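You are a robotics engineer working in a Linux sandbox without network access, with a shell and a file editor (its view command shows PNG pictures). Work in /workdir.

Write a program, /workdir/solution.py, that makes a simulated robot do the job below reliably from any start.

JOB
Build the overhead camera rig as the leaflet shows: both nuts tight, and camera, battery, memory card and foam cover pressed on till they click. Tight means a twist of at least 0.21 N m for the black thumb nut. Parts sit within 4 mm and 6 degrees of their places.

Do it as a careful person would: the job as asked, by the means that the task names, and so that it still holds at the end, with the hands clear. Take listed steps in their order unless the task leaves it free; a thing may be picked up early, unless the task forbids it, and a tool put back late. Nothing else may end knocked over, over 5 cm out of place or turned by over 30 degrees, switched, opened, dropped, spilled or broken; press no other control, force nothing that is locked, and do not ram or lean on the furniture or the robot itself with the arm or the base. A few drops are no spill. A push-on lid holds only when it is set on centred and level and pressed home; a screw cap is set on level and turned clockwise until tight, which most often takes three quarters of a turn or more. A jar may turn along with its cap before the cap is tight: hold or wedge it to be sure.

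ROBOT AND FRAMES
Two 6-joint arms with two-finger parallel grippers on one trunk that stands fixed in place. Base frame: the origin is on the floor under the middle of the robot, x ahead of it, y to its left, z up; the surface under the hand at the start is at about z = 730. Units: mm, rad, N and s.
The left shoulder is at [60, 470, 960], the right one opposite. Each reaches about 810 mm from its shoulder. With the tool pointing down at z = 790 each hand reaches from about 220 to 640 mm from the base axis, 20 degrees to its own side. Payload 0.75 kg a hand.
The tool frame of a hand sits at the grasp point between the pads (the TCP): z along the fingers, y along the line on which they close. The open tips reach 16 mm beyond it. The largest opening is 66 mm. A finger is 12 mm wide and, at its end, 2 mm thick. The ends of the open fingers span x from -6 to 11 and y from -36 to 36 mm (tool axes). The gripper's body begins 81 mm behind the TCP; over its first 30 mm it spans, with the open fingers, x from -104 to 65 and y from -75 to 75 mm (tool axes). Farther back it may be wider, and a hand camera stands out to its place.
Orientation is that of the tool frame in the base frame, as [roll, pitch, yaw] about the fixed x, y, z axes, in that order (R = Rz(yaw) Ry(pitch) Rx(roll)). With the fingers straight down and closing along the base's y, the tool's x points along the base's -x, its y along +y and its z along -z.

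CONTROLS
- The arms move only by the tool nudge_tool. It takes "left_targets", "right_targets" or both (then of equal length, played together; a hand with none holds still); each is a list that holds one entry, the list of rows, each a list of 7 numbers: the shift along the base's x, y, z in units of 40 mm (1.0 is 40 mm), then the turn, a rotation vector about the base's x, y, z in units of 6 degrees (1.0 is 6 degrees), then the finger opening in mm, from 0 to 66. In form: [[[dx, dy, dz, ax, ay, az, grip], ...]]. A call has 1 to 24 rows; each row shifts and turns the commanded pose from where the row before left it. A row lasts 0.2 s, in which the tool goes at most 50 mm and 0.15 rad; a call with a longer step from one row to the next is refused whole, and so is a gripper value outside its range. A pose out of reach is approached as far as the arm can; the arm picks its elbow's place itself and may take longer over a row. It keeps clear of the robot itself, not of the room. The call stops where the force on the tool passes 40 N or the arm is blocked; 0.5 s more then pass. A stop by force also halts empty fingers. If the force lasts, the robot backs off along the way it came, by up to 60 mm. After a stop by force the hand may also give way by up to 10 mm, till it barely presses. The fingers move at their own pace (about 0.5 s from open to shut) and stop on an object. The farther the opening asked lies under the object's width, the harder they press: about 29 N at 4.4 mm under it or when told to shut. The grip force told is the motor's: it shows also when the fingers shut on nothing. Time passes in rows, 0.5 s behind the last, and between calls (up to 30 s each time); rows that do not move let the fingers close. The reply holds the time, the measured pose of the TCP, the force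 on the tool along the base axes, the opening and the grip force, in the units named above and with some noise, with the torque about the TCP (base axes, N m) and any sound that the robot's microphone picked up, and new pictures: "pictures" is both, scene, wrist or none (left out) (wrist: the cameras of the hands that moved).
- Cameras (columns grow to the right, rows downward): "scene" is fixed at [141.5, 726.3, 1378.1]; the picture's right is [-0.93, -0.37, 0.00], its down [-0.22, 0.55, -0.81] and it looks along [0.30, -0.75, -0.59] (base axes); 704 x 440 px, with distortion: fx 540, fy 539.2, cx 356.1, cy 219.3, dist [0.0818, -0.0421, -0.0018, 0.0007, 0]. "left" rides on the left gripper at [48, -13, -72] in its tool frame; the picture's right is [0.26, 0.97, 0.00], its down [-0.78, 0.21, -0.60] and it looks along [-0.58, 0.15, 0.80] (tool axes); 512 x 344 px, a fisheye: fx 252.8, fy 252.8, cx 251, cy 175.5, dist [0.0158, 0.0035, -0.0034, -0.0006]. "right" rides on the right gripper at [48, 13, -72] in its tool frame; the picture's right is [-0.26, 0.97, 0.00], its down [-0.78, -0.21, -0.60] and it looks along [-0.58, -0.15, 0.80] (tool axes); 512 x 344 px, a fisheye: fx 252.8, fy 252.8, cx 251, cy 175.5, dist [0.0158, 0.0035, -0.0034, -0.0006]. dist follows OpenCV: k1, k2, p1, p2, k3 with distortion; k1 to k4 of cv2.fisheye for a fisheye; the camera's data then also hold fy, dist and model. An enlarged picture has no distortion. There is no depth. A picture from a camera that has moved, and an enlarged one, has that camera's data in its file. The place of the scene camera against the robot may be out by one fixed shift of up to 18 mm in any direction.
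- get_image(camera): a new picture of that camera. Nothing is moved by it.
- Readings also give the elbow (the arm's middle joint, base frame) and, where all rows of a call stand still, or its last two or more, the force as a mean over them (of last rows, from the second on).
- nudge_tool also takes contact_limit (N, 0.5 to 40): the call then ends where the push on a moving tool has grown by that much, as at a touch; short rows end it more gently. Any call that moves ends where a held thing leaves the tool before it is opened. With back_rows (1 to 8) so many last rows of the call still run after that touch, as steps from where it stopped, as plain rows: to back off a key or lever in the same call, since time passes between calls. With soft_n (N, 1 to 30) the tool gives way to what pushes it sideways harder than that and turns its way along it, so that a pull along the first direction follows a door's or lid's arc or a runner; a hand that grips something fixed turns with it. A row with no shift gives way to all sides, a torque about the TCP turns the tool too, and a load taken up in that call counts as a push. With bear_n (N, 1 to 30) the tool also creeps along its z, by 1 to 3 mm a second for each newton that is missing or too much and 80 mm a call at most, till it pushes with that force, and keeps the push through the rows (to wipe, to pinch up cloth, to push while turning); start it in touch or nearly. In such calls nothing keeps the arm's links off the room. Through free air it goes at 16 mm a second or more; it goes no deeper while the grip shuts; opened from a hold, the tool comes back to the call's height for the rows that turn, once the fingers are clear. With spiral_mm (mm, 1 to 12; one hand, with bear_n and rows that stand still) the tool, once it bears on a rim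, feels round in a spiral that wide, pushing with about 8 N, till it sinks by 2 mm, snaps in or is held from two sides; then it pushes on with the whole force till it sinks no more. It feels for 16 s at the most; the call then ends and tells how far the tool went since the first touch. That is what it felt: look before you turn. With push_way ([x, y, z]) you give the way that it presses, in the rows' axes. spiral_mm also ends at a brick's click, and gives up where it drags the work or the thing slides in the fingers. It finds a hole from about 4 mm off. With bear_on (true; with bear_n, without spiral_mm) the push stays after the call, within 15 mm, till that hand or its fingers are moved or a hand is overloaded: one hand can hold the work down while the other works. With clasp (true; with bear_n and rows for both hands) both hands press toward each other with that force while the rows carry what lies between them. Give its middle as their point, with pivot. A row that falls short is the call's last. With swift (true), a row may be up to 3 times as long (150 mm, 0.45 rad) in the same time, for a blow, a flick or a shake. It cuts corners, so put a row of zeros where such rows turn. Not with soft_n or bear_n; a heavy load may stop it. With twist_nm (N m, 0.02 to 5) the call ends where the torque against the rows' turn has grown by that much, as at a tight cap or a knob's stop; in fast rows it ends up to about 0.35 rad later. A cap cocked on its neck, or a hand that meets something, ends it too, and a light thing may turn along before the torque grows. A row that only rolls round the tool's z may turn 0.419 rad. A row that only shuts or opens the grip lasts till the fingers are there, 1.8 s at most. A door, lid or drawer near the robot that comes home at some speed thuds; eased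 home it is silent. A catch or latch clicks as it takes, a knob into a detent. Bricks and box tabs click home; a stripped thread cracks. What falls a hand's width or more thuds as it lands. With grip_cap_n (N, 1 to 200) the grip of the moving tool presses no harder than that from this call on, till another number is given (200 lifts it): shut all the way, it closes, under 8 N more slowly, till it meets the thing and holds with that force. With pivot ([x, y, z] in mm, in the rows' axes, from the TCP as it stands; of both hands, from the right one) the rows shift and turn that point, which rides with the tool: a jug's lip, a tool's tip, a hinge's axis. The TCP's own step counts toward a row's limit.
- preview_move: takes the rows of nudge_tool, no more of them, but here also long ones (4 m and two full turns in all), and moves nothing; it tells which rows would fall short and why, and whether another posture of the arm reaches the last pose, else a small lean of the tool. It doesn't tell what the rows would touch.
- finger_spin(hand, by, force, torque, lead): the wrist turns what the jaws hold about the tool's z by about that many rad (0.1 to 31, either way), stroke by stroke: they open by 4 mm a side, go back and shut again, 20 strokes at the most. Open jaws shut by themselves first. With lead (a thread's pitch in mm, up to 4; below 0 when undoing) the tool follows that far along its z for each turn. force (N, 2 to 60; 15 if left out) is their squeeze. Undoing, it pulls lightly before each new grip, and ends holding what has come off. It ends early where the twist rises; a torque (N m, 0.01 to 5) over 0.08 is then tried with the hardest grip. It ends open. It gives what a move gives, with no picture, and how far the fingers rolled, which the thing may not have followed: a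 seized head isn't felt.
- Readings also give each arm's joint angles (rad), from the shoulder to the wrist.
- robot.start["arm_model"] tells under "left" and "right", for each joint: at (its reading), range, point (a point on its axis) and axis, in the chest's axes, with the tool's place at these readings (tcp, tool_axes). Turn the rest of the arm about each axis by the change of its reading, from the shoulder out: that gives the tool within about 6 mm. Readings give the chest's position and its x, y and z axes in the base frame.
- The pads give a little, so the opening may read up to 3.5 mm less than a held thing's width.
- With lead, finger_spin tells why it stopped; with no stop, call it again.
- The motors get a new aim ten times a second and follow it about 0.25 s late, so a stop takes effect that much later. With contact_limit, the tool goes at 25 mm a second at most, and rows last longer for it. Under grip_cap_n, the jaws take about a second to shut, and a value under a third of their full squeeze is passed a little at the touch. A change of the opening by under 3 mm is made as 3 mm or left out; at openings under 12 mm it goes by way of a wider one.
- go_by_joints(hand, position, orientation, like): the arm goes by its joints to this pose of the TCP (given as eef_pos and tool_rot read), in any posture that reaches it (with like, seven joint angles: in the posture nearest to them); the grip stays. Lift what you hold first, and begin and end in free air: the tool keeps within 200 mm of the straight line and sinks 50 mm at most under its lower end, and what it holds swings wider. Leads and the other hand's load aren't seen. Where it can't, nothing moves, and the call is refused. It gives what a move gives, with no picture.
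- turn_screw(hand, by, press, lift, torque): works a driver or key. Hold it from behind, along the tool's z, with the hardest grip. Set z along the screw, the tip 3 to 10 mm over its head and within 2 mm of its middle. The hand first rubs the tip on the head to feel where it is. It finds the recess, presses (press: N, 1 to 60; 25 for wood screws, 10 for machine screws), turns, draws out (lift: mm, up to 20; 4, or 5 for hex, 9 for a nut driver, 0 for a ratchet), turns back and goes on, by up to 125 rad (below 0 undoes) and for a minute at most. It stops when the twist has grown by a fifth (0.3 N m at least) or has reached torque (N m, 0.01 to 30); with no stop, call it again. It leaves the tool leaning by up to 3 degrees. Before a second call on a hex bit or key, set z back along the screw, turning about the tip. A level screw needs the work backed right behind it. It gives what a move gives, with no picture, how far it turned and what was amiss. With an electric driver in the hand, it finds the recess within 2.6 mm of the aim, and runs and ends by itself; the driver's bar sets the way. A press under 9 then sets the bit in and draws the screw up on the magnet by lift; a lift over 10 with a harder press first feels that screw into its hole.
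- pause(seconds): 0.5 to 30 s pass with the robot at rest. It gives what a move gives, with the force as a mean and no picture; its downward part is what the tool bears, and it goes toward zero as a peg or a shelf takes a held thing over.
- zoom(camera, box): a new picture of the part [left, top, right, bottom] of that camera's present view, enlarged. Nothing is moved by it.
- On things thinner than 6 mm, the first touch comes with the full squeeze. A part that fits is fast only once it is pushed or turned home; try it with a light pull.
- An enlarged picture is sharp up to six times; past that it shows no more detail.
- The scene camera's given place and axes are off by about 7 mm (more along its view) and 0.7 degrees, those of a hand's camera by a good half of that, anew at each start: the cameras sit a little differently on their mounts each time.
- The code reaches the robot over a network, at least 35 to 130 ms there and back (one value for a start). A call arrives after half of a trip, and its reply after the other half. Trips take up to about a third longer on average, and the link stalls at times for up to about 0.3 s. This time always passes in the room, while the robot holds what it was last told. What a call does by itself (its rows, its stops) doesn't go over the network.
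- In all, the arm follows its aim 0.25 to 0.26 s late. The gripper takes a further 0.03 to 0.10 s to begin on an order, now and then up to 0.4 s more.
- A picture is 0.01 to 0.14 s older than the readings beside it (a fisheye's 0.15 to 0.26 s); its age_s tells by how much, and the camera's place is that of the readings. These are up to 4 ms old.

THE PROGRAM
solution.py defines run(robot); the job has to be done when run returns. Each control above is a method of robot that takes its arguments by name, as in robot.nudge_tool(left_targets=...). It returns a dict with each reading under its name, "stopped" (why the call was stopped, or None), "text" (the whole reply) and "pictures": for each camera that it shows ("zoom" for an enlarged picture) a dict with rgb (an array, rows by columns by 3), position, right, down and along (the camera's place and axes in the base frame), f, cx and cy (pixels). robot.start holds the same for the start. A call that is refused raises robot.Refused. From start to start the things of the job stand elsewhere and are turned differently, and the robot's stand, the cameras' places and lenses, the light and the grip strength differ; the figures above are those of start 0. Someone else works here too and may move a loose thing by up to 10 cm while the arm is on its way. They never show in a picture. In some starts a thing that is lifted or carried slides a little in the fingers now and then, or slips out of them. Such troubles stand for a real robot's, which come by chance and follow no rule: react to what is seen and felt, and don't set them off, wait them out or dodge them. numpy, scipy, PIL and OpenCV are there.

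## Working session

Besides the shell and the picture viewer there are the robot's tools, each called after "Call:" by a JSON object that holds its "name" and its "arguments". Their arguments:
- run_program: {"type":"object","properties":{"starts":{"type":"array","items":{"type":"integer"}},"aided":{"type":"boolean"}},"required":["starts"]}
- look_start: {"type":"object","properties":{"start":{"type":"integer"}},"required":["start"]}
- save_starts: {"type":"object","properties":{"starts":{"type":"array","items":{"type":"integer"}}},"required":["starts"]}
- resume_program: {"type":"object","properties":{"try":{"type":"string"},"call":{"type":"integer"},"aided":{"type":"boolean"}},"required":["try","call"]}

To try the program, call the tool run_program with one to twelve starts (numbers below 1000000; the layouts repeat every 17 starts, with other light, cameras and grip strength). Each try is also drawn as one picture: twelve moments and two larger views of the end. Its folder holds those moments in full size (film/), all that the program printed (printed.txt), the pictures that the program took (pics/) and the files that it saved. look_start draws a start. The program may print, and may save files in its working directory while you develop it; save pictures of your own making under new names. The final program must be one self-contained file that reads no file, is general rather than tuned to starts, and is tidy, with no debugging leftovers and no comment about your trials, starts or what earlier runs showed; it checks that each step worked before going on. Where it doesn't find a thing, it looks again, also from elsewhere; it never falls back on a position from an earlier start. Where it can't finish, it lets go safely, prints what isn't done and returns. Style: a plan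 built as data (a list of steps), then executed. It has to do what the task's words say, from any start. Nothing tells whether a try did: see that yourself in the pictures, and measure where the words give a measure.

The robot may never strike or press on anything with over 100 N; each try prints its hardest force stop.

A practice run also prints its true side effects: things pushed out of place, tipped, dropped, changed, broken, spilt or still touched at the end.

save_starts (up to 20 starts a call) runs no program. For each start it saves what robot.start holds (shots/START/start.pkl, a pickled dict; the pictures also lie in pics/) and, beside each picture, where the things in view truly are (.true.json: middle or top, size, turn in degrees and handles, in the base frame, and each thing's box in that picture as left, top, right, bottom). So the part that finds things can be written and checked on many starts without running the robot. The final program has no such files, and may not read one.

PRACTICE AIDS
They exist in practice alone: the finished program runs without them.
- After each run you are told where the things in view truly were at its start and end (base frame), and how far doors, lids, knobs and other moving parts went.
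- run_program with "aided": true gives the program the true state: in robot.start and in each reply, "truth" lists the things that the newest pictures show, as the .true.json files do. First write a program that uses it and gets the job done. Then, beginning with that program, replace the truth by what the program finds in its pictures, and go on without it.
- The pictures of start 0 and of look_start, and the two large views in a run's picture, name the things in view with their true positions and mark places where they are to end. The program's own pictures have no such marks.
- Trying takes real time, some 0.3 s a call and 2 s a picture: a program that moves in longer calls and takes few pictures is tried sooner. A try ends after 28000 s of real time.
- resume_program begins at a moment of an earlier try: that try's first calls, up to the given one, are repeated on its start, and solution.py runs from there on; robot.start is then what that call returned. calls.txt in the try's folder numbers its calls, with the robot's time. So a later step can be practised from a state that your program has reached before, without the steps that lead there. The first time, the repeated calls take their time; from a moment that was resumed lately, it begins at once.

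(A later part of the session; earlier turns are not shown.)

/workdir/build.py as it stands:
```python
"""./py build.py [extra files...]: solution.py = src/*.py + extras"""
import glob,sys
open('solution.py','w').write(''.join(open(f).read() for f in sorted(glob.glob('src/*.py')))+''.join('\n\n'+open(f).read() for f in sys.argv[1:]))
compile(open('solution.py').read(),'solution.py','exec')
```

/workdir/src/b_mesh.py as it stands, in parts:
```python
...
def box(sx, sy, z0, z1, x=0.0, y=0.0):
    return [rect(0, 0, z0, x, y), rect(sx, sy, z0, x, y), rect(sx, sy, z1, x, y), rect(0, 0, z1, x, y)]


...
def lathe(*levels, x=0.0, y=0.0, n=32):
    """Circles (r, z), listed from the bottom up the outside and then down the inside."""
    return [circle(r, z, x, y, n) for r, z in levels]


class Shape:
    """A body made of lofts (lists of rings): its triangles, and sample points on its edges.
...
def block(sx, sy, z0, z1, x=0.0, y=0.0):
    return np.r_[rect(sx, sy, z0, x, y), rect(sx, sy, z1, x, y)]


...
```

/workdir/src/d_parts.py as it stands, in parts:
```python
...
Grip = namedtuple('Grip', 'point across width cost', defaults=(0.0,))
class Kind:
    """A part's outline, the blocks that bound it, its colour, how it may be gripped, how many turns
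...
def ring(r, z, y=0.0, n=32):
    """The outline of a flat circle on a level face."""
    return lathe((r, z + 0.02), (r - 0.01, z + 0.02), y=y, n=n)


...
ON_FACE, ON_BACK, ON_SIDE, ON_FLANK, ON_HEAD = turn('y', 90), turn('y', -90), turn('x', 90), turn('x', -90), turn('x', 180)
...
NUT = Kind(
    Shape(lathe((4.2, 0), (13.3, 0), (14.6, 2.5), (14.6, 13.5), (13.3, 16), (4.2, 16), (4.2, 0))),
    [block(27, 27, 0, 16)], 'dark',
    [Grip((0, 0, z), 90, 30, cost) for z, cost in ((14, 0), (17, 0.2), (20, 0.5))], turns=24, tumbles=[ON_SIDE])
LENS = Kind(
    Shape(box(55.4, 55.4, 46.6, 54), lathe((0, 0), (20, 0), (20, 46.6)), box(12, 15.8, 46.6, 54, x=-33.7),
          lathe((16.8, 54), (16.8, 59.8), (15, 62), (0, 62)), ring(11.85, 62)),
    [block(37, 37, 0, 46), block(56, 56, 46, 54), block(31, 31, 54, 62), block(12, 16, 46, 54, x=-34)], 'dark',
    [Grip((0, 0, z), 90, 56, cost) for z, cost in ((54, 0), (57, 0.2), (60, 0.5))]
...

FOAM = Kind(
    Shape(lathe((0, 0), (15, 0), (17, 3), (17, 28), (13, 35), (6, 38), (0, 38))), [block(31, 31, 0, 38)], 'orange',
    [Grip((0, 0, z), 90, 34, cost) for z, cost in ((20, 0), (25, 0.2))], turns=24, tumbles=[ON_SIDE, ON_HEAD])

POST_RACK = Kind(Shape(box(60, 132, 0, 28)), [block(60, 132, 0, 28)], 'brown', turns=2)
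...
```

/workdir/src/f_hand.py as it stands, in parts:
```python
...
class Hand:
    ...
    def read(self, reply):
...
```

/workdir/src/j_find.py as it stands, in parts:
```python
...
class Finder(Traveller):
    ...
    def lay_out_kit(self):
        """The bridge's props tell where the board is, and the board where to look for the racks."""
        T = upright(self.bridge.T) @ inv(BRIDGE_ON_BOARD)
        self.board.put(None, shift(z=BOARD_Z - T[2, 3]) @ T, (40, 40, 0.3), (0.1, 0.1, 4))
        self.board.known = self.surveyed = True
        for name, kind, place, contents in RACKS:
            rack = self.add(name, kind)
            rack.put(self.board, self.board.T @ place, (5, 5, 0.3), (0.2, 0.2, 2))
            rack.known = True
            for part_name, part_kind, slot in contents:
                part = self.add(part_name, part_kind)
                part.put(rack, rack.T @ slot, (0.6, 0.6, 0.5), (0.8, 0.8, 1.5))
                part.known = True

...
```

```bash
cd /workdir && cat src/n_fit.py src/y_steps.py src/z_run.py; cat x/hook.py
```

```text
# ---------------------------------------------------------------- putting parts in

HOVER = 12.0
BEST_PLACE = (495, -45)
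TIGHT = 0.3


def footing(bases):
    """The frame in which a part's place is given: its base, or the line from one post's top to the other's."""
    if len(bases) == 1:
        return bases[0].T
    left, right = (carry(base.T, (0, 0, POST_LENGTH)) for base in bases)
    return pose((left + right) / 2) @ turn('z', np.degrees(np.arctan2(right[0] - left[0], left[1] - right[1])))


class Seat:
    """Where a held part is to go: a pose on its bases, reached along their upright axis."""

    def __init__(self, step, bases, thing, hold):
        self.step, self.bases, self.thing, self.hand = step, bases, thing, hold.hand
        self.local = shift(z=-step.short) @ inv(footing(bases)) @ hold.T
        self.ends = np.array([(0, s * POST_Y, 0) for s in SIDES] if len(bases) > 1 else [(0, 0, 0)], float)

    def pose(self, height=0.0):
        return footing(self.bases) @ shift(z=height) @ self.local

    def tool(self, height):
        return self.pose(height) @ inv(self.thing.local)

    @property
    def height(self):
        return (inv(self.pose()) @ self.thing.T)[2, 3]

    @property
    def mouths(self):
        """Where the part first meets its bases."""
        return carry(self.pose(self.step.depth), self.ends)

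    def error(self):
        """How far the part's ends are off their axes, and how far it is turned, in degrees."""
        off = inv(self.pose()) @ self.thing.T
        return (norm((carry(off, self.ends) - self.ends)[:, :2], 1).max(),
                lean_of(off) if self.thing.kind.round else np.degrees(norm(rotvec(off))))


class Fitter(Handler):
    """Lines parts up by sight and slides them home by feel."""

    def __init__(self, robot):
        super().__init__(robot)
        self.built, self.last = {}, None

    def bases(self, step):
        return [self.built[name] for name in step.bases]

    def post_watch(self, seat, hold):
        """Bring the free hand's camera to see the mouth from across the holding hand's view."""
        hand, eye = seat.hand, self.other(seat.hand)
        mouth = min(seat.mouths, key=lambda point: norm(point - eye.shoulder))
        view = unit((mouth - hand.camera.T[:3, 3]) * (1, 1, 0))
        path = hand.blocks_at(hold.q, WIDEST).reshape(-1, 8, 3)
        q = self.viewpoint(eye, mouth + (0, 0, 4), 170, lambda cameras: 1.5 * np.abs(cameras[:, :3, 2] @ view)
                           + 2 * np.abs(cameras[:, 2, 2] + 0.35), (seat.thing, *seat.bases), path)
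        if q is None:
            return self.park(eye)
        eye.grip = WIDEST
        self.travel(eye, q)
        return eye

    def watch(self, seat, eye):
        """Sight the part and its bases from both hands."""
        things, seen = [seat.thing, *seat.bases], []
        for hand, mouth in itertools.product(filter(None, (seat.hand, eye)), seat.mouths):
            near = [t for t in self.things if t.built and t not in things and norm(t.centre - mouth) < 130]
            points = np.r_[around(mouth, 32), around(seat.hand.T[:3, 3], 22)]
            seen.append(self.look(hand, things + near, points))
        for thing, results in zip(things, zip(*seen)):
            if False in results and True not in results:
                thing.doubt(1.5, 1.5)
                raise Trouble('the %s is not as it was thought to be' % thing.name)

    def line_up(self, seat, eye):
        """Hold the part square over the mouth, a little above it."""
        step = seat.step
        for k, height in enumerate((7, 5, 3.5, 3, 3, 3)):
            self.glide({seat.hand: seat.tool(step.depth + height)}, 6)
            if k < 2:
                self.watch(seat, eye)
            mm, degrees = seat.error()
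            if k > 0 and mm < 0.5 * step.leeway and degrees < 1:
                return

    def slide_in(self, seat):
        """Lower the part, by small steps at the mouth, and wiggle it where it sticks; True if it gets far enough."""
        hand, step = seat.hand, seat.step
        q, height, wiggles = hand.q, seat.height, 0
        low = step.short - (0 if step.short else 3)
        while height > low or (wiggles < 2 and seat.height > step.short + step.catch):
            height = max(height - (3.5 if height > step.depth - 10 else 20), low, seat.height - 28)
            q = self.lead(hand, q, [seat.tool(height)])
            if seat.height > max(height + 4.5, step.short + step.catch) or height == low and seat.height > step.short + step.catch:
                stuck, wiggles = seat.height, wiggles + 1
                height = stuck - (3.5 if step.leeway < 1.5 else 7)
                q = self.lead(hand, q, [shift(r * np.cos(a), r * np.sin(a)) @ seat.tool(height)
                                        for a, r in zip(np.arange(15) * 0.9, np.r_[np.linspace(0.5, 2.5, 14), 0])])
                if seat.height > stuck - 2:
                    return False
            if seat.height < step.short + step.catch and step.finish != 'rest':
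                break
        return seat.height < step.short + step.catch

    def press_home(self, seat):
        """Push straight down, ever harder, till the part clicks."""
        hand, trim, calm = seat.hand, np.zeros(3), seat.hand.force * (1, 1, 0)
        direction = unit(np.r_[0.005 * (seat.bases[0].T[:2, 3] - seat.pose()[:2, 3]), -1])
        try:
            for newtons in range(6, 32, 3):
                if 'click' in self.heard:
                    break
                q = hand.line(seat.tool(seat.height), 99)[-1]
                lever = joint_effect(hand.frames(q), seat.thing.centre)[:3]
                self.play({hand: [hand.command(q, lever.T @ (newtons * direction + trim) / STIFFNESS)]}, 3)
                trim += 0.4 * (newtons * direction + hand.force - 0.5 * calm) * (1, 1, 0.5)
        except Stopped:
            pass
        self.relax(hand)
        return 'click' in self.heard

    def relax(self, hand):
        """Take the load off the arm where it stands."""
        hand.way = np.zeros(6)
        self.play({hand: [hand.command(hand.q)]}, 1)

    def swing(self, seat):
        """The turns about the seat's axis, in degrees, between which the hand can go with the nut."""
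        hand, ends = seat.hand, []
        fixed = self.obstacles([seat.thing, *seat.bases], self.other(hand))
        for side in SIDES:
            q, angle = hand.q, 0
            while abs(angle) < 60:
                q = nearest(hand.angles(seat.pose() @ turn('z', angle + 6 * side) @ inv(seat.thing.local)), q)
                blocks = hand.blocks_at(q, opening_for(hand.held_width))
                if strain(q) > 4 or clearance(blocks[:, :8], fixed)[0] < 1 or clearance(blocks[:, 8:], fixed)[0] < 10:
                    break
                angle += 6 * side
            ends.append(angle)
        return ends

    def screw_tight(self, seat, eye):
        """Turn the nut clockwise, stroke by stroke, till it resists."""
        hand, nut = seat.hand, seat.thing
        grasp, (first, last), start = inv(nut.local), self.swing(seat), 0
        hand.way_out = []

        def arc(a, b, height):
            return [seat.pose(height) @ turn('z', angle) @ grasp for angle in np.linspace(a, b, int(abs(b - a) / 6.5) + 2)[1:]]

        for stroke in range(80):
            try:
                self.lead(hand, hand.q, arc(start, last, seat.height - 2), 40, twist_nm=TIGHT)
            except Stopped:
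                self.relax(hand)
                return True
            nut.put(seat.bases[0], seat.pose(seat.height), (0.3, 0.3, 1.5), 0.5)
            hand.holds = None
            self.set_grip(hand, hand.held_width + 12, 2)
            self.lead(hand, hand.q, arc(last, first, seat.height), 40)
            hand.learn(hand.q - 2 * STILL * hand.way)
            self.watch(seat, eye)
            self.glide({hand: seat.pose(seat.height) @ turn('z', first) @ grasp})
            self.shut(hand, nut, hand.held_width)
            nut.put(hand, seat.pose(seat.height) @ turn('z', first), 0.5, 0.5)
            hand.holds, start = nut, first
        return False

    def insert(self, step, thing, hold):
        hand = hold.hand
        seat = Seat(step, self.bases(step), thing, hold)
        self.travel(hand, hold.q[-3])
        self.check_hold(hand)
        eye = self.post_watch(seat, hold)
        self.watch(seat, eye)
        for _ in range(5):
            self.line_up(seat, eye)
            hand.way_out, self.heard = [seat.tool(step.depth + HOVER)], ''
            done = self.slide_in(seat) and (step.finish != 'click' or self.press_home(seat))
            self.unsettle(seat.bases)
            if done:
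                break
            self.back_out(hand)
            self.check_hold(hand)
            self.watch(seat, eye)
        else:
            raise Trouble('the %s does not go in' % thing.name)
        if step.finish == 'screw' and not self.screw_tight(seat, eye):
            raise Trouble('the %s does not get tight' % step.name)
        thing.put(seat.bases[0], seat.pose(), (0.6, 0.6, 4), 1.5)
        thing.name, thing.built = step.name, True
        self.built[step.name] = thing
        self.release(hand)
        self.unsettle(seat.bases)
        for looker in filter(None, (hand, eye)):
            self.look(looker, [thing, *seat.bases])

    def unsettle(self, bases):
        """A touch may have shifted the bases in their own seats, and the foot on the board."""
        self.foot.doubt((1, 1, 0), (0, 0, 0.4))
        for base in bases:
            while base is not self.foot:
                base.doubt((0.3, 0.3, 0), (0.5, 0.5, 0.8))
                base = base.parent

    def mount(self, step):
        """Bring a part of the step's kind to its place, regrasping it as often as it takes."""
        for moves in range(8):
            spare = [t for t in self.things if t.kind is step.kind and not t.built]
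            held = [t for t in spare if t.parent in self.hands]
            for thing in spare:
                self.find(thing)
            seat = shift(z=step.short) @ footing(self.bases(step)) @ step.place
            best = (np.inf,)
            for thing in held or sorted(spare, key=lambda t: (t is not self.last, -t.centre[1])):
                best = min(best, (*self.plan(thing, seat, step.depth + HOVER - step.short, REGRASP + moves), thing),
                           key=lambda plan: plan[0])
                if best[0] < 9:
                    break
            if np.isinf(best[0]):
                raise Trouble('no way is seen to bring the %s to its place' % step.name)
            _, action, holds, self.last = best
            if action == 'insert':
                return self.insert(step, self.last, *holds)
            {'pick': self.pick, 'pass': self.hand_over, 'set down': self.set_down}[action](self.last, *holds)

    def draw_foot(self):
        """Draw the foot, by both its sockets, some way toward the place that the arms reach best."""
        foot = self.foot
        if abs(yaw_of(foot.T)) > 90:
            foot.put(None, foot.T @ turn('z', 180), (2, 2, 0.4), (0.2, 0.2, 0.5))
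        self.built['foot'], foot.built = foot, True
        shifts = np.array([shift(-r * np.cos(a), -r * np.sin(a)) for r in (20, 30, 40) for a in np.radians([0, 15, 30, 45])])
        room = clearance(spread_blocks(shifts @ foot.T, FOOT.blocks + (0, 0, 2)), self.obstacles([foot, self.board]))
        gain = norm(foot.T[:2, 3] - BEST_PLACE) - norm((shifts @ foot.T)[:, :2, 3] - BEST_PLACE, 1) - 99 * (room < 8)
        if gain.max() < 15:
            return
        move, holds = shifts[gain.argmax()], []
        for hand in self.hands:
            own = [hold for hold in self.placed(self.grasps(hand, foot), foot, foot.T, 0)
                   if (inv(foot.T) @ hold.T @ hold.grasp)[1, 3] * hand.sign > 0]
            holds.append(cheapest(self.placed(own, foot, move @ foot.T, 0)).before)
        if None in holds:
            return
        for hold in holds:
            self.approach(hold, foot)
        for hold in holds:
            self.shut(hold.hand, foot, hold.width)
        starts = [hand.T for hand in self.hands]
        self.glide({hand: shift(z=2) @ move @ hand.T for hand in self.hands}, 5, free=False)
        went = np.mean([hand.T[:2, 3] - T[:2, 3] for hand, T in zip(self.hands, starts)], 0)
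        foot.local = shift(*went) @ foot.local
        foot.doubt((3, 3, 0), (0, 0, 1))
        for hand in self.hands:
            hand.held_width = 36
            self.release(hand)
        for hand in self.hands:
            self.look(hand, [foot])


# ---------------------------------------------------------------- the plan

# A part, what it goes on and where it sits there, how far it slides in, how far off the axis it still finds its way,
# how it is made fast, how far above its seat it may stop sliding, and how far above its seat it is let go.
Step = namedtuple('Step', 'name kind bases place depth leeway finish catch short', defaults=('rest', 4.0, 0.0))

BOTH = (('left', 1), ('right', -1))
PLAN = [
    *[Step(side + ' post', POST, ['foot'], shift(0, s * POST_Y, 15), 40, 2) for side, s in BOTH],
    *[Step(side + ' sleeve', SLEEVE, [side + ' post'], shift(z=40), 174, 3, short=4) for side, s in BOTH],
    *[Step(side + ' light panel', PANEL, [side + ' post'], shift(z=76) @ turn('z', -90 * s), 138, 3, short=4) for side, s in BOTH],
    *[Step(side + ' diffuser', DIFFUSER, [side + ' light panel'], shift(40.3, 0, 3), 47, 1.6, short=12) for side, s in BOTH],
    Step('bridge', BRIDGE, ['left post', 'right post'], SAME, 29, 3),
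    *[Step(side + ' nut', NUT, [side + ' post'], shift(z=POST_LENGTH + 8), 21, 2, 'screw', 13) for side, s in BOTH],
    Step('lens', LENS, ['bridge'], shift(z=7.9 - 46.6), 50, 2, short=7),
    Step('camera', CAMERA, ['lens'], shift(z=54), 8, 1.6, 'click', 5.5),
    Step('memory card', CARD, ['camera'], shift(0, CARD_Y, 16), 26, 1, 'click', 8, 8),
    Step('battery', BATTERY, ['camera'], shift(0, BATTERY_Y, 12), 30, 1, 'click', 8, 8),
    Step('microphone', MIC, ['bridge'], shift(0, MIC_Y, 8), 18, 2),
    Step('foam cover', FOAM, ['microphone'], shift(z=48), 28, 2, 'click', 20),
]


def carry_out(rig, action, *arguments):
    """Do one step, and after a trouble try it again from a fresh look."""
    for _ in range(6):
        try:
            rig.recover()
            return action(*arguments)
        except Trouble as trouble:
            print('trouble:', trouble)
    raise Lost('gave up after repeated trouble')


def run(robot):
    rig = Fitter(robot)
    carry_out(rig, rig.survey)
    carry_out(rig, rig.draw_foot)
    for step in PLAN:
        carry_out(rig, rig.mount, step)
# dev harness: logging, overlays, state saving / resuming
import pickle, io, os, time, json, traceback, functools
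np.set_printoptions(precision=2, suppress=True, linewidth=220)
OPT = json.load(open('/workdir/opt.json'))
_log = open('log.txt', 'w', buffering=1)
class D: calls = 0; shots = 0; t = 0.0; last = None; drawn = None; rows = []
def say(*a): print('%6.1f #%d' % (D.t, D.calls), *a, file=_log)
def r1(v): return np.round(np.asarray(v, float), 1)
class Link:
    def __init__(s, robot): s.robot, s.Refused, s.start = robot, robot.Refused, robot.start
    def __getattr__(s, n):
        def f(**k):
            r = getattr(s.robot, n)(**k); D.calls += 1
            if 'time' in r:
                D.t = r['time']; D.last = r
                odd = [l for l in r['text'].splitlines() if not l.startswith(('time', 'left', 'right', 'chest', 'stopped'))]
                if odd or r['stopped']: say('  REPLY', r['stopped'], odd)
                D.rows.append((D.calls, n, k, {a: b for a, b in r.items() if a not in ('text', 'pictures')}))
            return r
        return f
def flush_picture():
    if D.drawn is not None and D.drawn[1]:
        pic, items, name = D.drawn; im = np.ascontiguousarray((255 * (pic.rgb[..., ::-1] / 255.) ** 0.75).astype(np.uint8))
        for pts, ok in items:
            for u, v in pic.project(pts).round().astype(int):
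                if 0 <= u < 512 and 0 <= v < 512: im[v, u] = (0, 255, 0) if ok else (255, 0, 255)
        os.makedirs('o', exist_ok=True); cv2.imwrite('o/%s.jpg' % name, cv2.rotate(im, cv2.ROTATE_180), [1, 92])
    D.drawn = None
_snap, _sight, _fit = Watcher.snap, Watcher.sight, Picture.fit
def snap(self, hand, *a, **k):
    flush_picture(); p = _snap(self, hand, *a, **k); D.drawn = (p, [], '%04d%s' % (D.calls, hand.side[0])); p.call = D.calls
    D.rows.append((D.calls, 'view', hand.side, {t.name + str(i): inv(hand.camera.T) @ t.T for i, t in enumerate(self.things) if t.known}))
    return p
def fit(self, *a, **k): D.fit = _fit(self, *a, **k); return D.fit
def sight(self, hand, picture, thing):
    before = inv(hand.camera.T) @ thing.T; D.fit = None; r = _sight(self, hand, picture, thing)
    if D.fit is not None:
        g = gap(before, inv(hand.camera.T) @ thing.T if r else D.fit.T)
        if D.drawn and len(D.fit.points): D.drawn[1].append((D.fit.points, r))
        picture.notes = getattr(picture, 'notes', []) + ['%s%s %.2f (%.1f,%.1f)' % ('' if r else '!', thing.name, D.fit.score, norm(g[:3]), np.degrees(norm(g[3:])))]
    return r
Watcher.snap, Watcher.sight, Picture.fit = snap, sight, fit
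def traced(cls, name, before=None, after=None):
    f = getattr(cls, name)
    @functools.wraps(f)
    def g(self, *a, **k):
        if before: say(before(self, *a, **k))
        r = f(self, *a, **k)
        if after: say(after(self, r, *a, **k))
        return r
    setattr(cls, name, g)
def tilt(g): return int(round(np.degrees(np.arccos(np.clip(-g[2, 2], -1, 1))) * np.sign(-g[2, 0] + 1e-9)))
def hs(h): return '%s tilt %d at %s w%d cost %.1f' % (h.hand.side, tilt(h.grasp), r1(h.grasp[:3, 3]), h.width, h.cost)
def notes(self, r, hand, *a, **k): return '    look %s ' % hand.side[0] + '; '.join(getattr(D.drawn[0], 'notes', []))
traced(Watcher, 'look', after=notes)
traced(Finder, 'scan', after=lambda s, r, hand, *a, **k: '  scan %s missing %s' % (hand.side, [t.name for t in s.things if not t.known]))
for n in ('pick', 'set_down', 'hand_over'): traced(Handler, n, before=lambda s, t, *h, n=n: '  %s %s at %s: %s' % (n, t.name, r1(t.T[:3, 3]), ' -> '.join(map(hs, h))))
traced(Fitter, 'insert', before=lambda s, st, t, h: '  insert %s' % hs(h), after=lambda s, r, st, t, h: '  placed: off %s' % r1(gap(st.place, inv(footing(s.bases(st))) @ t.T) * [1, 1, 1, 57, 57, 57]))
traced(Handler, 'shut', after=lambda s, r, h, t, w: '    shut %.1f (w %d) force %.1f' % (h.opening, w, D.last[h.side + '_grip_force']))
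traced(Robot, 'glide', after=lambda s, r, goals, *a, **k: '    glide ' + ' '.join('%s err %s F %s' % (h.side[0], r1(gap(g, h.T) * [1, 1, 1, 57, 57, 57]), r1(h.force)) for h, g in goals.items()))
traced(Robot, 'lead', after=lambda s, r, h, q, g, *a, **k: '    lead%d z %.1f err %s F %s M %s' % (len(g), g[-1][2, 3], r1(gap(g[-1], h.T) * [1, 1, 1, 57, 57, 57]), r1(h.force), h.moment))
traced(Fitter, 'slide_in', before=lambda s, seat: '   slide from %.1f error %s' % (seat.height, np.round(seat.error(), 2)), after=lambda s, r, seat: '   slid %s to %.1f error %s' % (r, seat.height, np.round(seat.error(), 2)))
traced(Fitter, 'swing', after=lambda s, r, seat: '   swing %s' % r)
traced(Fitter, 'press_home', after=lambda s, r, seat: '   pressed %s to %.1f error %s' % (r, seat.height, np.round(seat.error(), 2)))
_play = Robot.play
def play(self, aims, hold=0, **k):
    _play(self, aims, hold, **k)
    if hold == 3 and all(aims.values()):
        for h in aims: say('    push F', r1(h.force), 'M', h.moment, 'at', r1(h.T[:3, 3]))
Robot.play = play
_judge = Finder.judge
def judge(self, hand, picture, thing, guesses):
    r = _judge(self, hand, picture, thing, guesses)
    if r and r[0][0] > 0.3:
        say('    judge', thing.name, 'wide' if guesses[0][1] is None else 'close', ' '.join('%.2f/%.2f' % (w, f.score) for w, T, f in r[:3]), np.round(carry(hand.camera.T @ r[0][2].T, thing.kind.shape.centre)))
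        if D.drawn and len(r[0][2].points): D.drawn[1].append((r[0][2].points, r[0][0] > SURE_FIT))
    return r
Finder.judge = judge
traced(Fitter, 'watch', after=lambda s, r, seat, eye: '   watch h %.1f error %s' % (seat.height - seat.step.depth, np.round(seat.error(), 2)))
NAMES = {id(v): k for k, v in list(globals().items()) if isinstance(v, (Kind, type)) and k[0].isupper()}
class Saver(pickle.Pickler):
    def persistent_id(s, o):
        if isinstance(o, Link): return 'link'
        if isinstance(o, Kind): return NAMES[id(o)]
    def reducer_override(s, o):
        if isinstance(o, type) and id(o) in NAMES and o.__module__ == Kind.__module__: return eval, (NAMES[id(o)],)
        return NotImplemented
def save(rig, k):
    os.makedirs('state', exist_ok=True); Saver(open('state/%02d.pkl' % k, 'wb')).dump((rig, k, D.calls, D.t))
    pickle.dump(D.rows, open('rows.pkl', 'wb'))
def restore(path, link):
    class U(pickle.Unpickler):
        def persistent_load(s, p): return link if p == 'link' else globals()[p]
        def find_class(s, m, n): return (lambda name: globals()[name]) if n == 'eval' else super().find_class(m, n)
    return U(open(path, 'rb')).load()
_print = print
def print(*a, **k):
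    _print(*a, **k)
    if 'file' not in k: say('PRINT', *a)
def run(robot):
    link = Link(robot); first = -2
    if robot.start['time'] > 0:
        rig, first, D.calls, D.t = restore('/workdir/' + OPT['resume'], link)
    else: rig = Fitter(link)
    k = first - 1
    try:
        for k in range(first, OPT.get('until', len(PLAN))):
            save(rig, k + 2); say('STEP', k + 2, PLAN[k].name if k >= 0 else ('survey', 'foot')[k], 'cpu %.0f' % time.process_time())
            if k in OPT.get('skip', []): continue
            carry_out(rig, *([rig.survey], [rig.draw_foot])[k] if k < 0 else (rig.mount, PLAN[k]))
        save(rig, k + 3); say('END', k + 3)
        if 'extra' in globals(): extra(rig)
    except Exception:
        say(traceback.format_exc()); _print(traceback.format_exc()[-700:])
    flush_picture(); pickle.dump(D.rows, open('rows.pkl', 'wb'))
    for t in rig.things: say('  belief', t.name, t.known, r1(t.centre), round(yaw_of(t.T), 1), round(lean_of(t.T), 1))
```

View /workdir/start0/pics/000_scene.png

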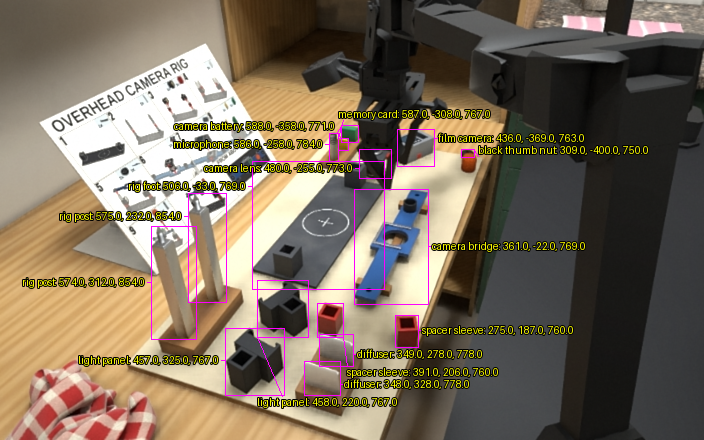

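```bash
cd /workdir && python3 - <<'EOF'
import re
p='src/d_parts.py'; s=open(p).read()
s=s.replace('''    Shape(lathe((4.2, 0), (13.3, 0), (14.6, 2.5), (14.6, 13.5), (13.3, 16), (4.2, 16), (4.2, 0))),
''','''    Shape(lathe((4.27, 0), (13.1, 0), (14.5, 4.4), (14.5, 11.6), (13.3, 16), (4.27, 16), (4.27, 0)), rough=0.55),
''')
s=s.replace('''    Shape(box(55.4, 55.4, 46.6, 54), lathe((0, 0), (20, 0), (20, 46.6)), box(12, 15.8, 46.6, 54, x=-33.7),
          lathe((16.8, 54), (16.8, 59.8), (15, 62), (0, 62)), ring(11.85, 62)),
''','''    Shape(box(55.1, 55.1, 46.4, 54.2), lathe((0, 0), (18.2, 0), (20.1, 3.7), (20.1, 46.4)), box(12, 15.5, 46.3, 54.2, x=-33.6),
          lathe((16.85, 54.2), (16.85, 59.7), (15.15, 62), (0, 62)), ring(11.95, 62), rough=0.35),
''')
s=s.replace('''FOAM = Kind(
    Shape(lathe((0, 0), (15, 0), (17, 3), (17, 28), (13, 35), (6, 38), (0, 38))), [block(31, 31, 0, 38)], 'orange',
    [Grip((0, 0, z), 90, 34, cost) for z, cost in ((20, 0), (25, 0.2))], turns=24, tumbles=[ON_SIDE, ON_HEAD])
''','''QUARTER = [(np.sin(a), np.cos(a)) for a in np.radians(np.arange(0, 91, 18))]
FOAM = Kind(
    Shape(lathe((0, 0), *[(15.5 + s, 3.8 - 3.8 * c) for s, c in QUARTER],
                *[(10.9 + 5.6 * c, 28.5 + 6.2 * s) for s, c in QUARTER], (0, 34.7)), rough=0.4),
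    [block(30, 30, 0, 35)], 'orange',
    [Grip((0, 0, z), 90, 33, cost) for z, cost in ((19, 0), (24, 0.2))], turns=24, tumbles=[ON_SIDE, ON_HEAD])
''')
open(p,'w').write(s)
p='src/j_find.py'; s=open(p).read()
s=s.replace("(40, 40, 0.3), (0.1, 0.1, 4))","(4, 4, 0.3), (0.1, 0.1, 1))")
open(p,'w').write(s)
EOF
ls runs shots | head -80; cat x/items.py; cat dev.py
```

```text
runs:
002_start1
003_start0
004_start0
005_start0
006_start0
007_start0
008_start3
008_start5
009_start3
009_start4
009_start6
009_start9
010_start0
010_start3
011_start8
012_start3
013_start3
014_start0
014_start11
014_start13
014_start15
014_start16
014_start2
014_start4
014_start6
015_start2
016_start0
016_start11
016_start13
016_start15
016_start16
016_start4
016_start6
017_start4
018_start4
019_start4
020_start4
021_start4
022_start4
023_start4
024_start0

shots:
0
1
10
11
12
13
14
15
16
2
3
4
5
6
7
8
9
from dev import *
from PIL import Image
G=globals(); load(sorted(glob.glob('src/*.py')), G)
def rundir(n): return glob.glob('runs/%03d_*'%n)[0] if isinstance(n,int) else 'runs/'+n
def picture(run, call):
    k=sorted(views(run)).index(call); f=sorted(glob.glob(rundir(run)+'/pics/*_zoom.png'),key=lambda n:int(n.split('/')[-1].split('_')[0]))[k][:-4]; d=json.load(open(f+'.json')); d['rgb']=np.array(Image.open(f+'.png').convert('RGB')); return Picture(d)
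import functools
@functools.cache
def views(run): return {r[0]: r[3] for r in pickle.load(open(rundir(run)+'/rows.pkl','rb')) if r[1]=='view'}
def items(run, calls, ref, Tref, T):
    V=views(run); return [[picture(run,c), V[c][ref]@inv(Tref)@T] for c in calls]
def show(S, its, cols=3, scale=1): grid([flip(draw(i[0],[(S,i[1])],bright=1.2)) for i in its],cols,scale=scale)
def scale(run,its,calls,ref,Tref,point=(0,0,0)):
    V=views(run); A=[];b=[]
    for it,c in zip(its,calls):
        if it[2]<.5: continue
        C=Tref@inv(V[c][ref]); ray=C[:3,:3]@carry(it[1],point)
        A.append(np.c_[np.eye(3),-ray]); b.append(C[:3,3])
    x,res=np.linalg.lstsq(np.concatenate(A),np.concatenate(b),rcond=None)[:2]; print('point',x[:3],'scale %.3f'%x[3],'rms',np.sqrt(res/len(A)))
"""dev helpers"""
import glob,pickle,json,sys,time
import numpy as np, cv2
np.set_printoptions(precision=2,suppress=True,linewidth=200)
def load(names,g):
    for n in names: exec(compile(open(n).read(),n,'exec'),g)
def cam_of(d):
    T=np.eye(4); R=np.array([d['right'],d['down'],d['along']]).T; u,s,v=np.linalg.svd(R); T[:3,:3]=u@v; T[:3,3]=d['position']; return T
def draw(pic,items,scale=1,bright=1.0):
    im=cv2.resize(np.clip(255*(pic.rgb[...,::-1]/255.)**(1/bright),0,255).astype(np.uint8),None,fx=scale,fy=scale,interpolation=cv2.INTER_CUBIC)
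    for n,(sh,T) in enumerate(items):
        k=pic.outline(sh,T,900); P=sh.points[k]@T[:3,:3].T+T[:3,3]
        for u,v in (pic.project(P)+.5)*scale-.5: 
            if 0<=u<im.shape[1]-1 and 0<=v<im.shape[0]-1: im[int(round(v)),int(round(u))]=[(0,255,0),(255,0,255),(0,255,255),(255,255,0)][n%4]
    return im
def grid(ims,cols,out='v/m1.png',scale=1):
    ims=[cv2.resize(i,None,fx=scale,fy=scale,interpolation=cv2.INTER_AREA) for i in ims]
    h=max(i.shape[0] for i in ims); w=max(i.shape[1] for i in ims)
    M=np.zeros(((len(ims)+cols-1)//cols*h,cols*w,3),np.uint8)
    for k,i in enumerate(ims): M[k//cols*h:k//cols*h+i.shape[0],k%cols*w:k%cols*w+i.shape[1]]=i
    cv2.imwrite(out,M)
def flip(im): return cv2.rotate(im,cv2.ROTATE_180)
def bundle(G,make,P,items,fixed=(),iters=4,spread=(6,2.5),tight=0.6,verbose=True):
    """items: list of [pic,T(camera frame)]; fits poses and params P (dict) of make(**P)."""
    P=dict(P); names=[k for k in P if k not in fixed]
    for it in range(iters):
        S=make(**P); D=[]
        for k in names:
            Q=dict(P); Q[k]+=1e-4; S2=make(**Q)
            D.append((S2.points-S.points)/1e-4 if S2.points.shape==S.points.shape else np.zeros_like(S.points))
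        D=np.array(D); H=np.eye(len(names))*1.0; b=np.zeros(len(names)); sc=[]
        for item in items:
            pic,T=item[:2]
            if len(item)==2:
                f=pic.fit(S,T,G['spread_of'](T,spread[0],1)+G['spread_of'](T,0,spread[1],np.zeros(3))); item.append(0)
            else: f=pic.settle(S,T,T,G['spread_of'](T,2,1),4 if it<iters/2 else 0)
            item[1]=T=f.T; item[2]=f.score; sc.append(f.score)
            if f.score<0.25: continue
            k=pic.outline(S,T,900); px,n,J=pic.linearise(S,T,k)
            near=max(2,6-it); off,cl=pic.edges_near(px,n,near)
            A=np.einsum('nj,mnj->nm',J[:,:3],D[:,k]@T[:3,:3].T)
            w=cl/(1+(off/max(tight,near-2))**2)**2
            Hp=J.T@(w[:,None]*J)+np.diag([.01]*3+[10]*3); B=J.T@(w[:,None]*A); Hi=np.linalg.inv(Hp)
            H+=A.T@(w[:,None]*A)-B.T@Hi@B; b+=A.T@(w*off)-B.T@Hi@(J.T@(w*off))
        d=np.linalg.solve(H,b)
        for k,x in zip(names,d): P[k]=float(P[k]+1.3*x)
    if verbose: print(', '.join(f'{k}={P[k]:.2f}' for k in names),'| scores',np.round(sc,2))
    return P
```

```bash
cd /workdir && echo '{"until": 17}' > opt.json && ./py build.py x/hook.py
```

```text
(no output)
```

Call:
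{"name": "run_program", "arguments": {"starts": [0]}}

```text
start 0: the program ran to its end; ended at 191 s after 159 calls; force stops 0; side effects: none; picture: runs/025_start0/film.png
truly, at the start (base frame, mm): rig foot middle [506.0, -33.0, 769.0], turned 89.0 degrees; rig post middle [574.0, 312.0, 854.0], turned -89.0 degrees; spacer sleeve middle [391.0, 206.0, 760.0], turned -89.0 degrees; light panel middle [458.0, 220.0, 767.0], turned -21.0 degrees; diffuser middle [348.0, 328.0, 778.0], turned -89.0 degrees; rig post middle [575.0, 232.0, 854.0], turned -89.0 degrees; spacer sleeve middle [275.0, 187.0, 760.0], turned 23.0 degrees; light panel middle [457.0, 325.0, 767.0], turned -101.0 degrees; diffuser middle [349.0, 278.0, 778.0], turned -89.0 degrees; camera bridge middle [361.0, -22.0, 769.0], turned -89.0 degrees; camera lens middle [480.0, -255.0, 773.0], turned -89.0 degrees; microphone middle [586.0, -258.0, 784.0], turned -89.0 degrees; black thumb nut middle [309.0, -400.0, 750.0], turned -77.0 degrees; film camera middle [436.0, -369.0, 763.0], turned -119.0 degrees; camera battery middle [588.0, -358.0, 771.0], turned -89.0 degrees; memory card middle [587.0, -308.0, 767.0], turned -89.0 degrees
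truly, at the end (base frame, mm): rig foot middle [506.0, -33.0, 769.0], turned 89.0 degrees; rig post middle [508.0, 117.0, 859.0], turned -1.0 degrees; spacer sleeve middle [308.0, 120.0, 760.0], turned -61.0 degrees; light panel middle [458.0, 220.0, 767.0], turned -21.0 degrees; diffuser middle [348.0, 328.0, 778.0], turned -89.0 degrees; rig post middle [504.0, -184.0, 859.0], turned 89.0 degrees; spacer sleeve middle [275.0, 187.0, 760.0], turned 23.0 degrees; light panel middle [457.0, 325.0, 767.0], turned -101.0 degrees; diffuser middle [349.0, 278.0, 778.0], turned -89.0 degrees; camera bridge middle [361.0, -22.0, 769.0], turned -89.0 degrees; camera lens middle [480.0, -255.0, 773.0], turned -89.0 degrees; microphone middle [586.0, -258.0, 784.0], turned -89.0 degrees; black thumb nut middle [309.0, -400.0, 750.0], turned -77.0 degrees; black thumb nut middle [533.0, -407.0, 750.0], turned 0.0 degrees; film camera middle [436.0, -369.0, 763.0], turned -119.0 degrees; camera battery middle [588.0, -358.0, 771.0], turned -89.0 degrees
trouble: no free way for the left arm
trouble: no free way for the left arm
trouble: the fingers do not get round the sleeve
trouble: the fingers do not get round the sleeve
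trouble: the fingers do not get round the sleeve
trouble: the fingers do not get round the sleeve
Traceback (most recent call last):
  File "solution.py", line 2099, in run
    carry_out(rig, *([rig.survey], [rig.draw_foot])[k] if k < 0 else (rig.mount, PLAN[k]))
    ~~~~~~~~~^^^^^^^^^^^^^^^^^^^^^^^^^^^^^^^^^^^^^^^^^^^^^^^^^^^^^^^^^^^^^^^^^^^^^^^^^^^^^
  File "solution.py", line 1979, in carry_out
    raise Lost('gave up after repeated trouble')
<run_path>.Lost: gave up after repeated trouble
```

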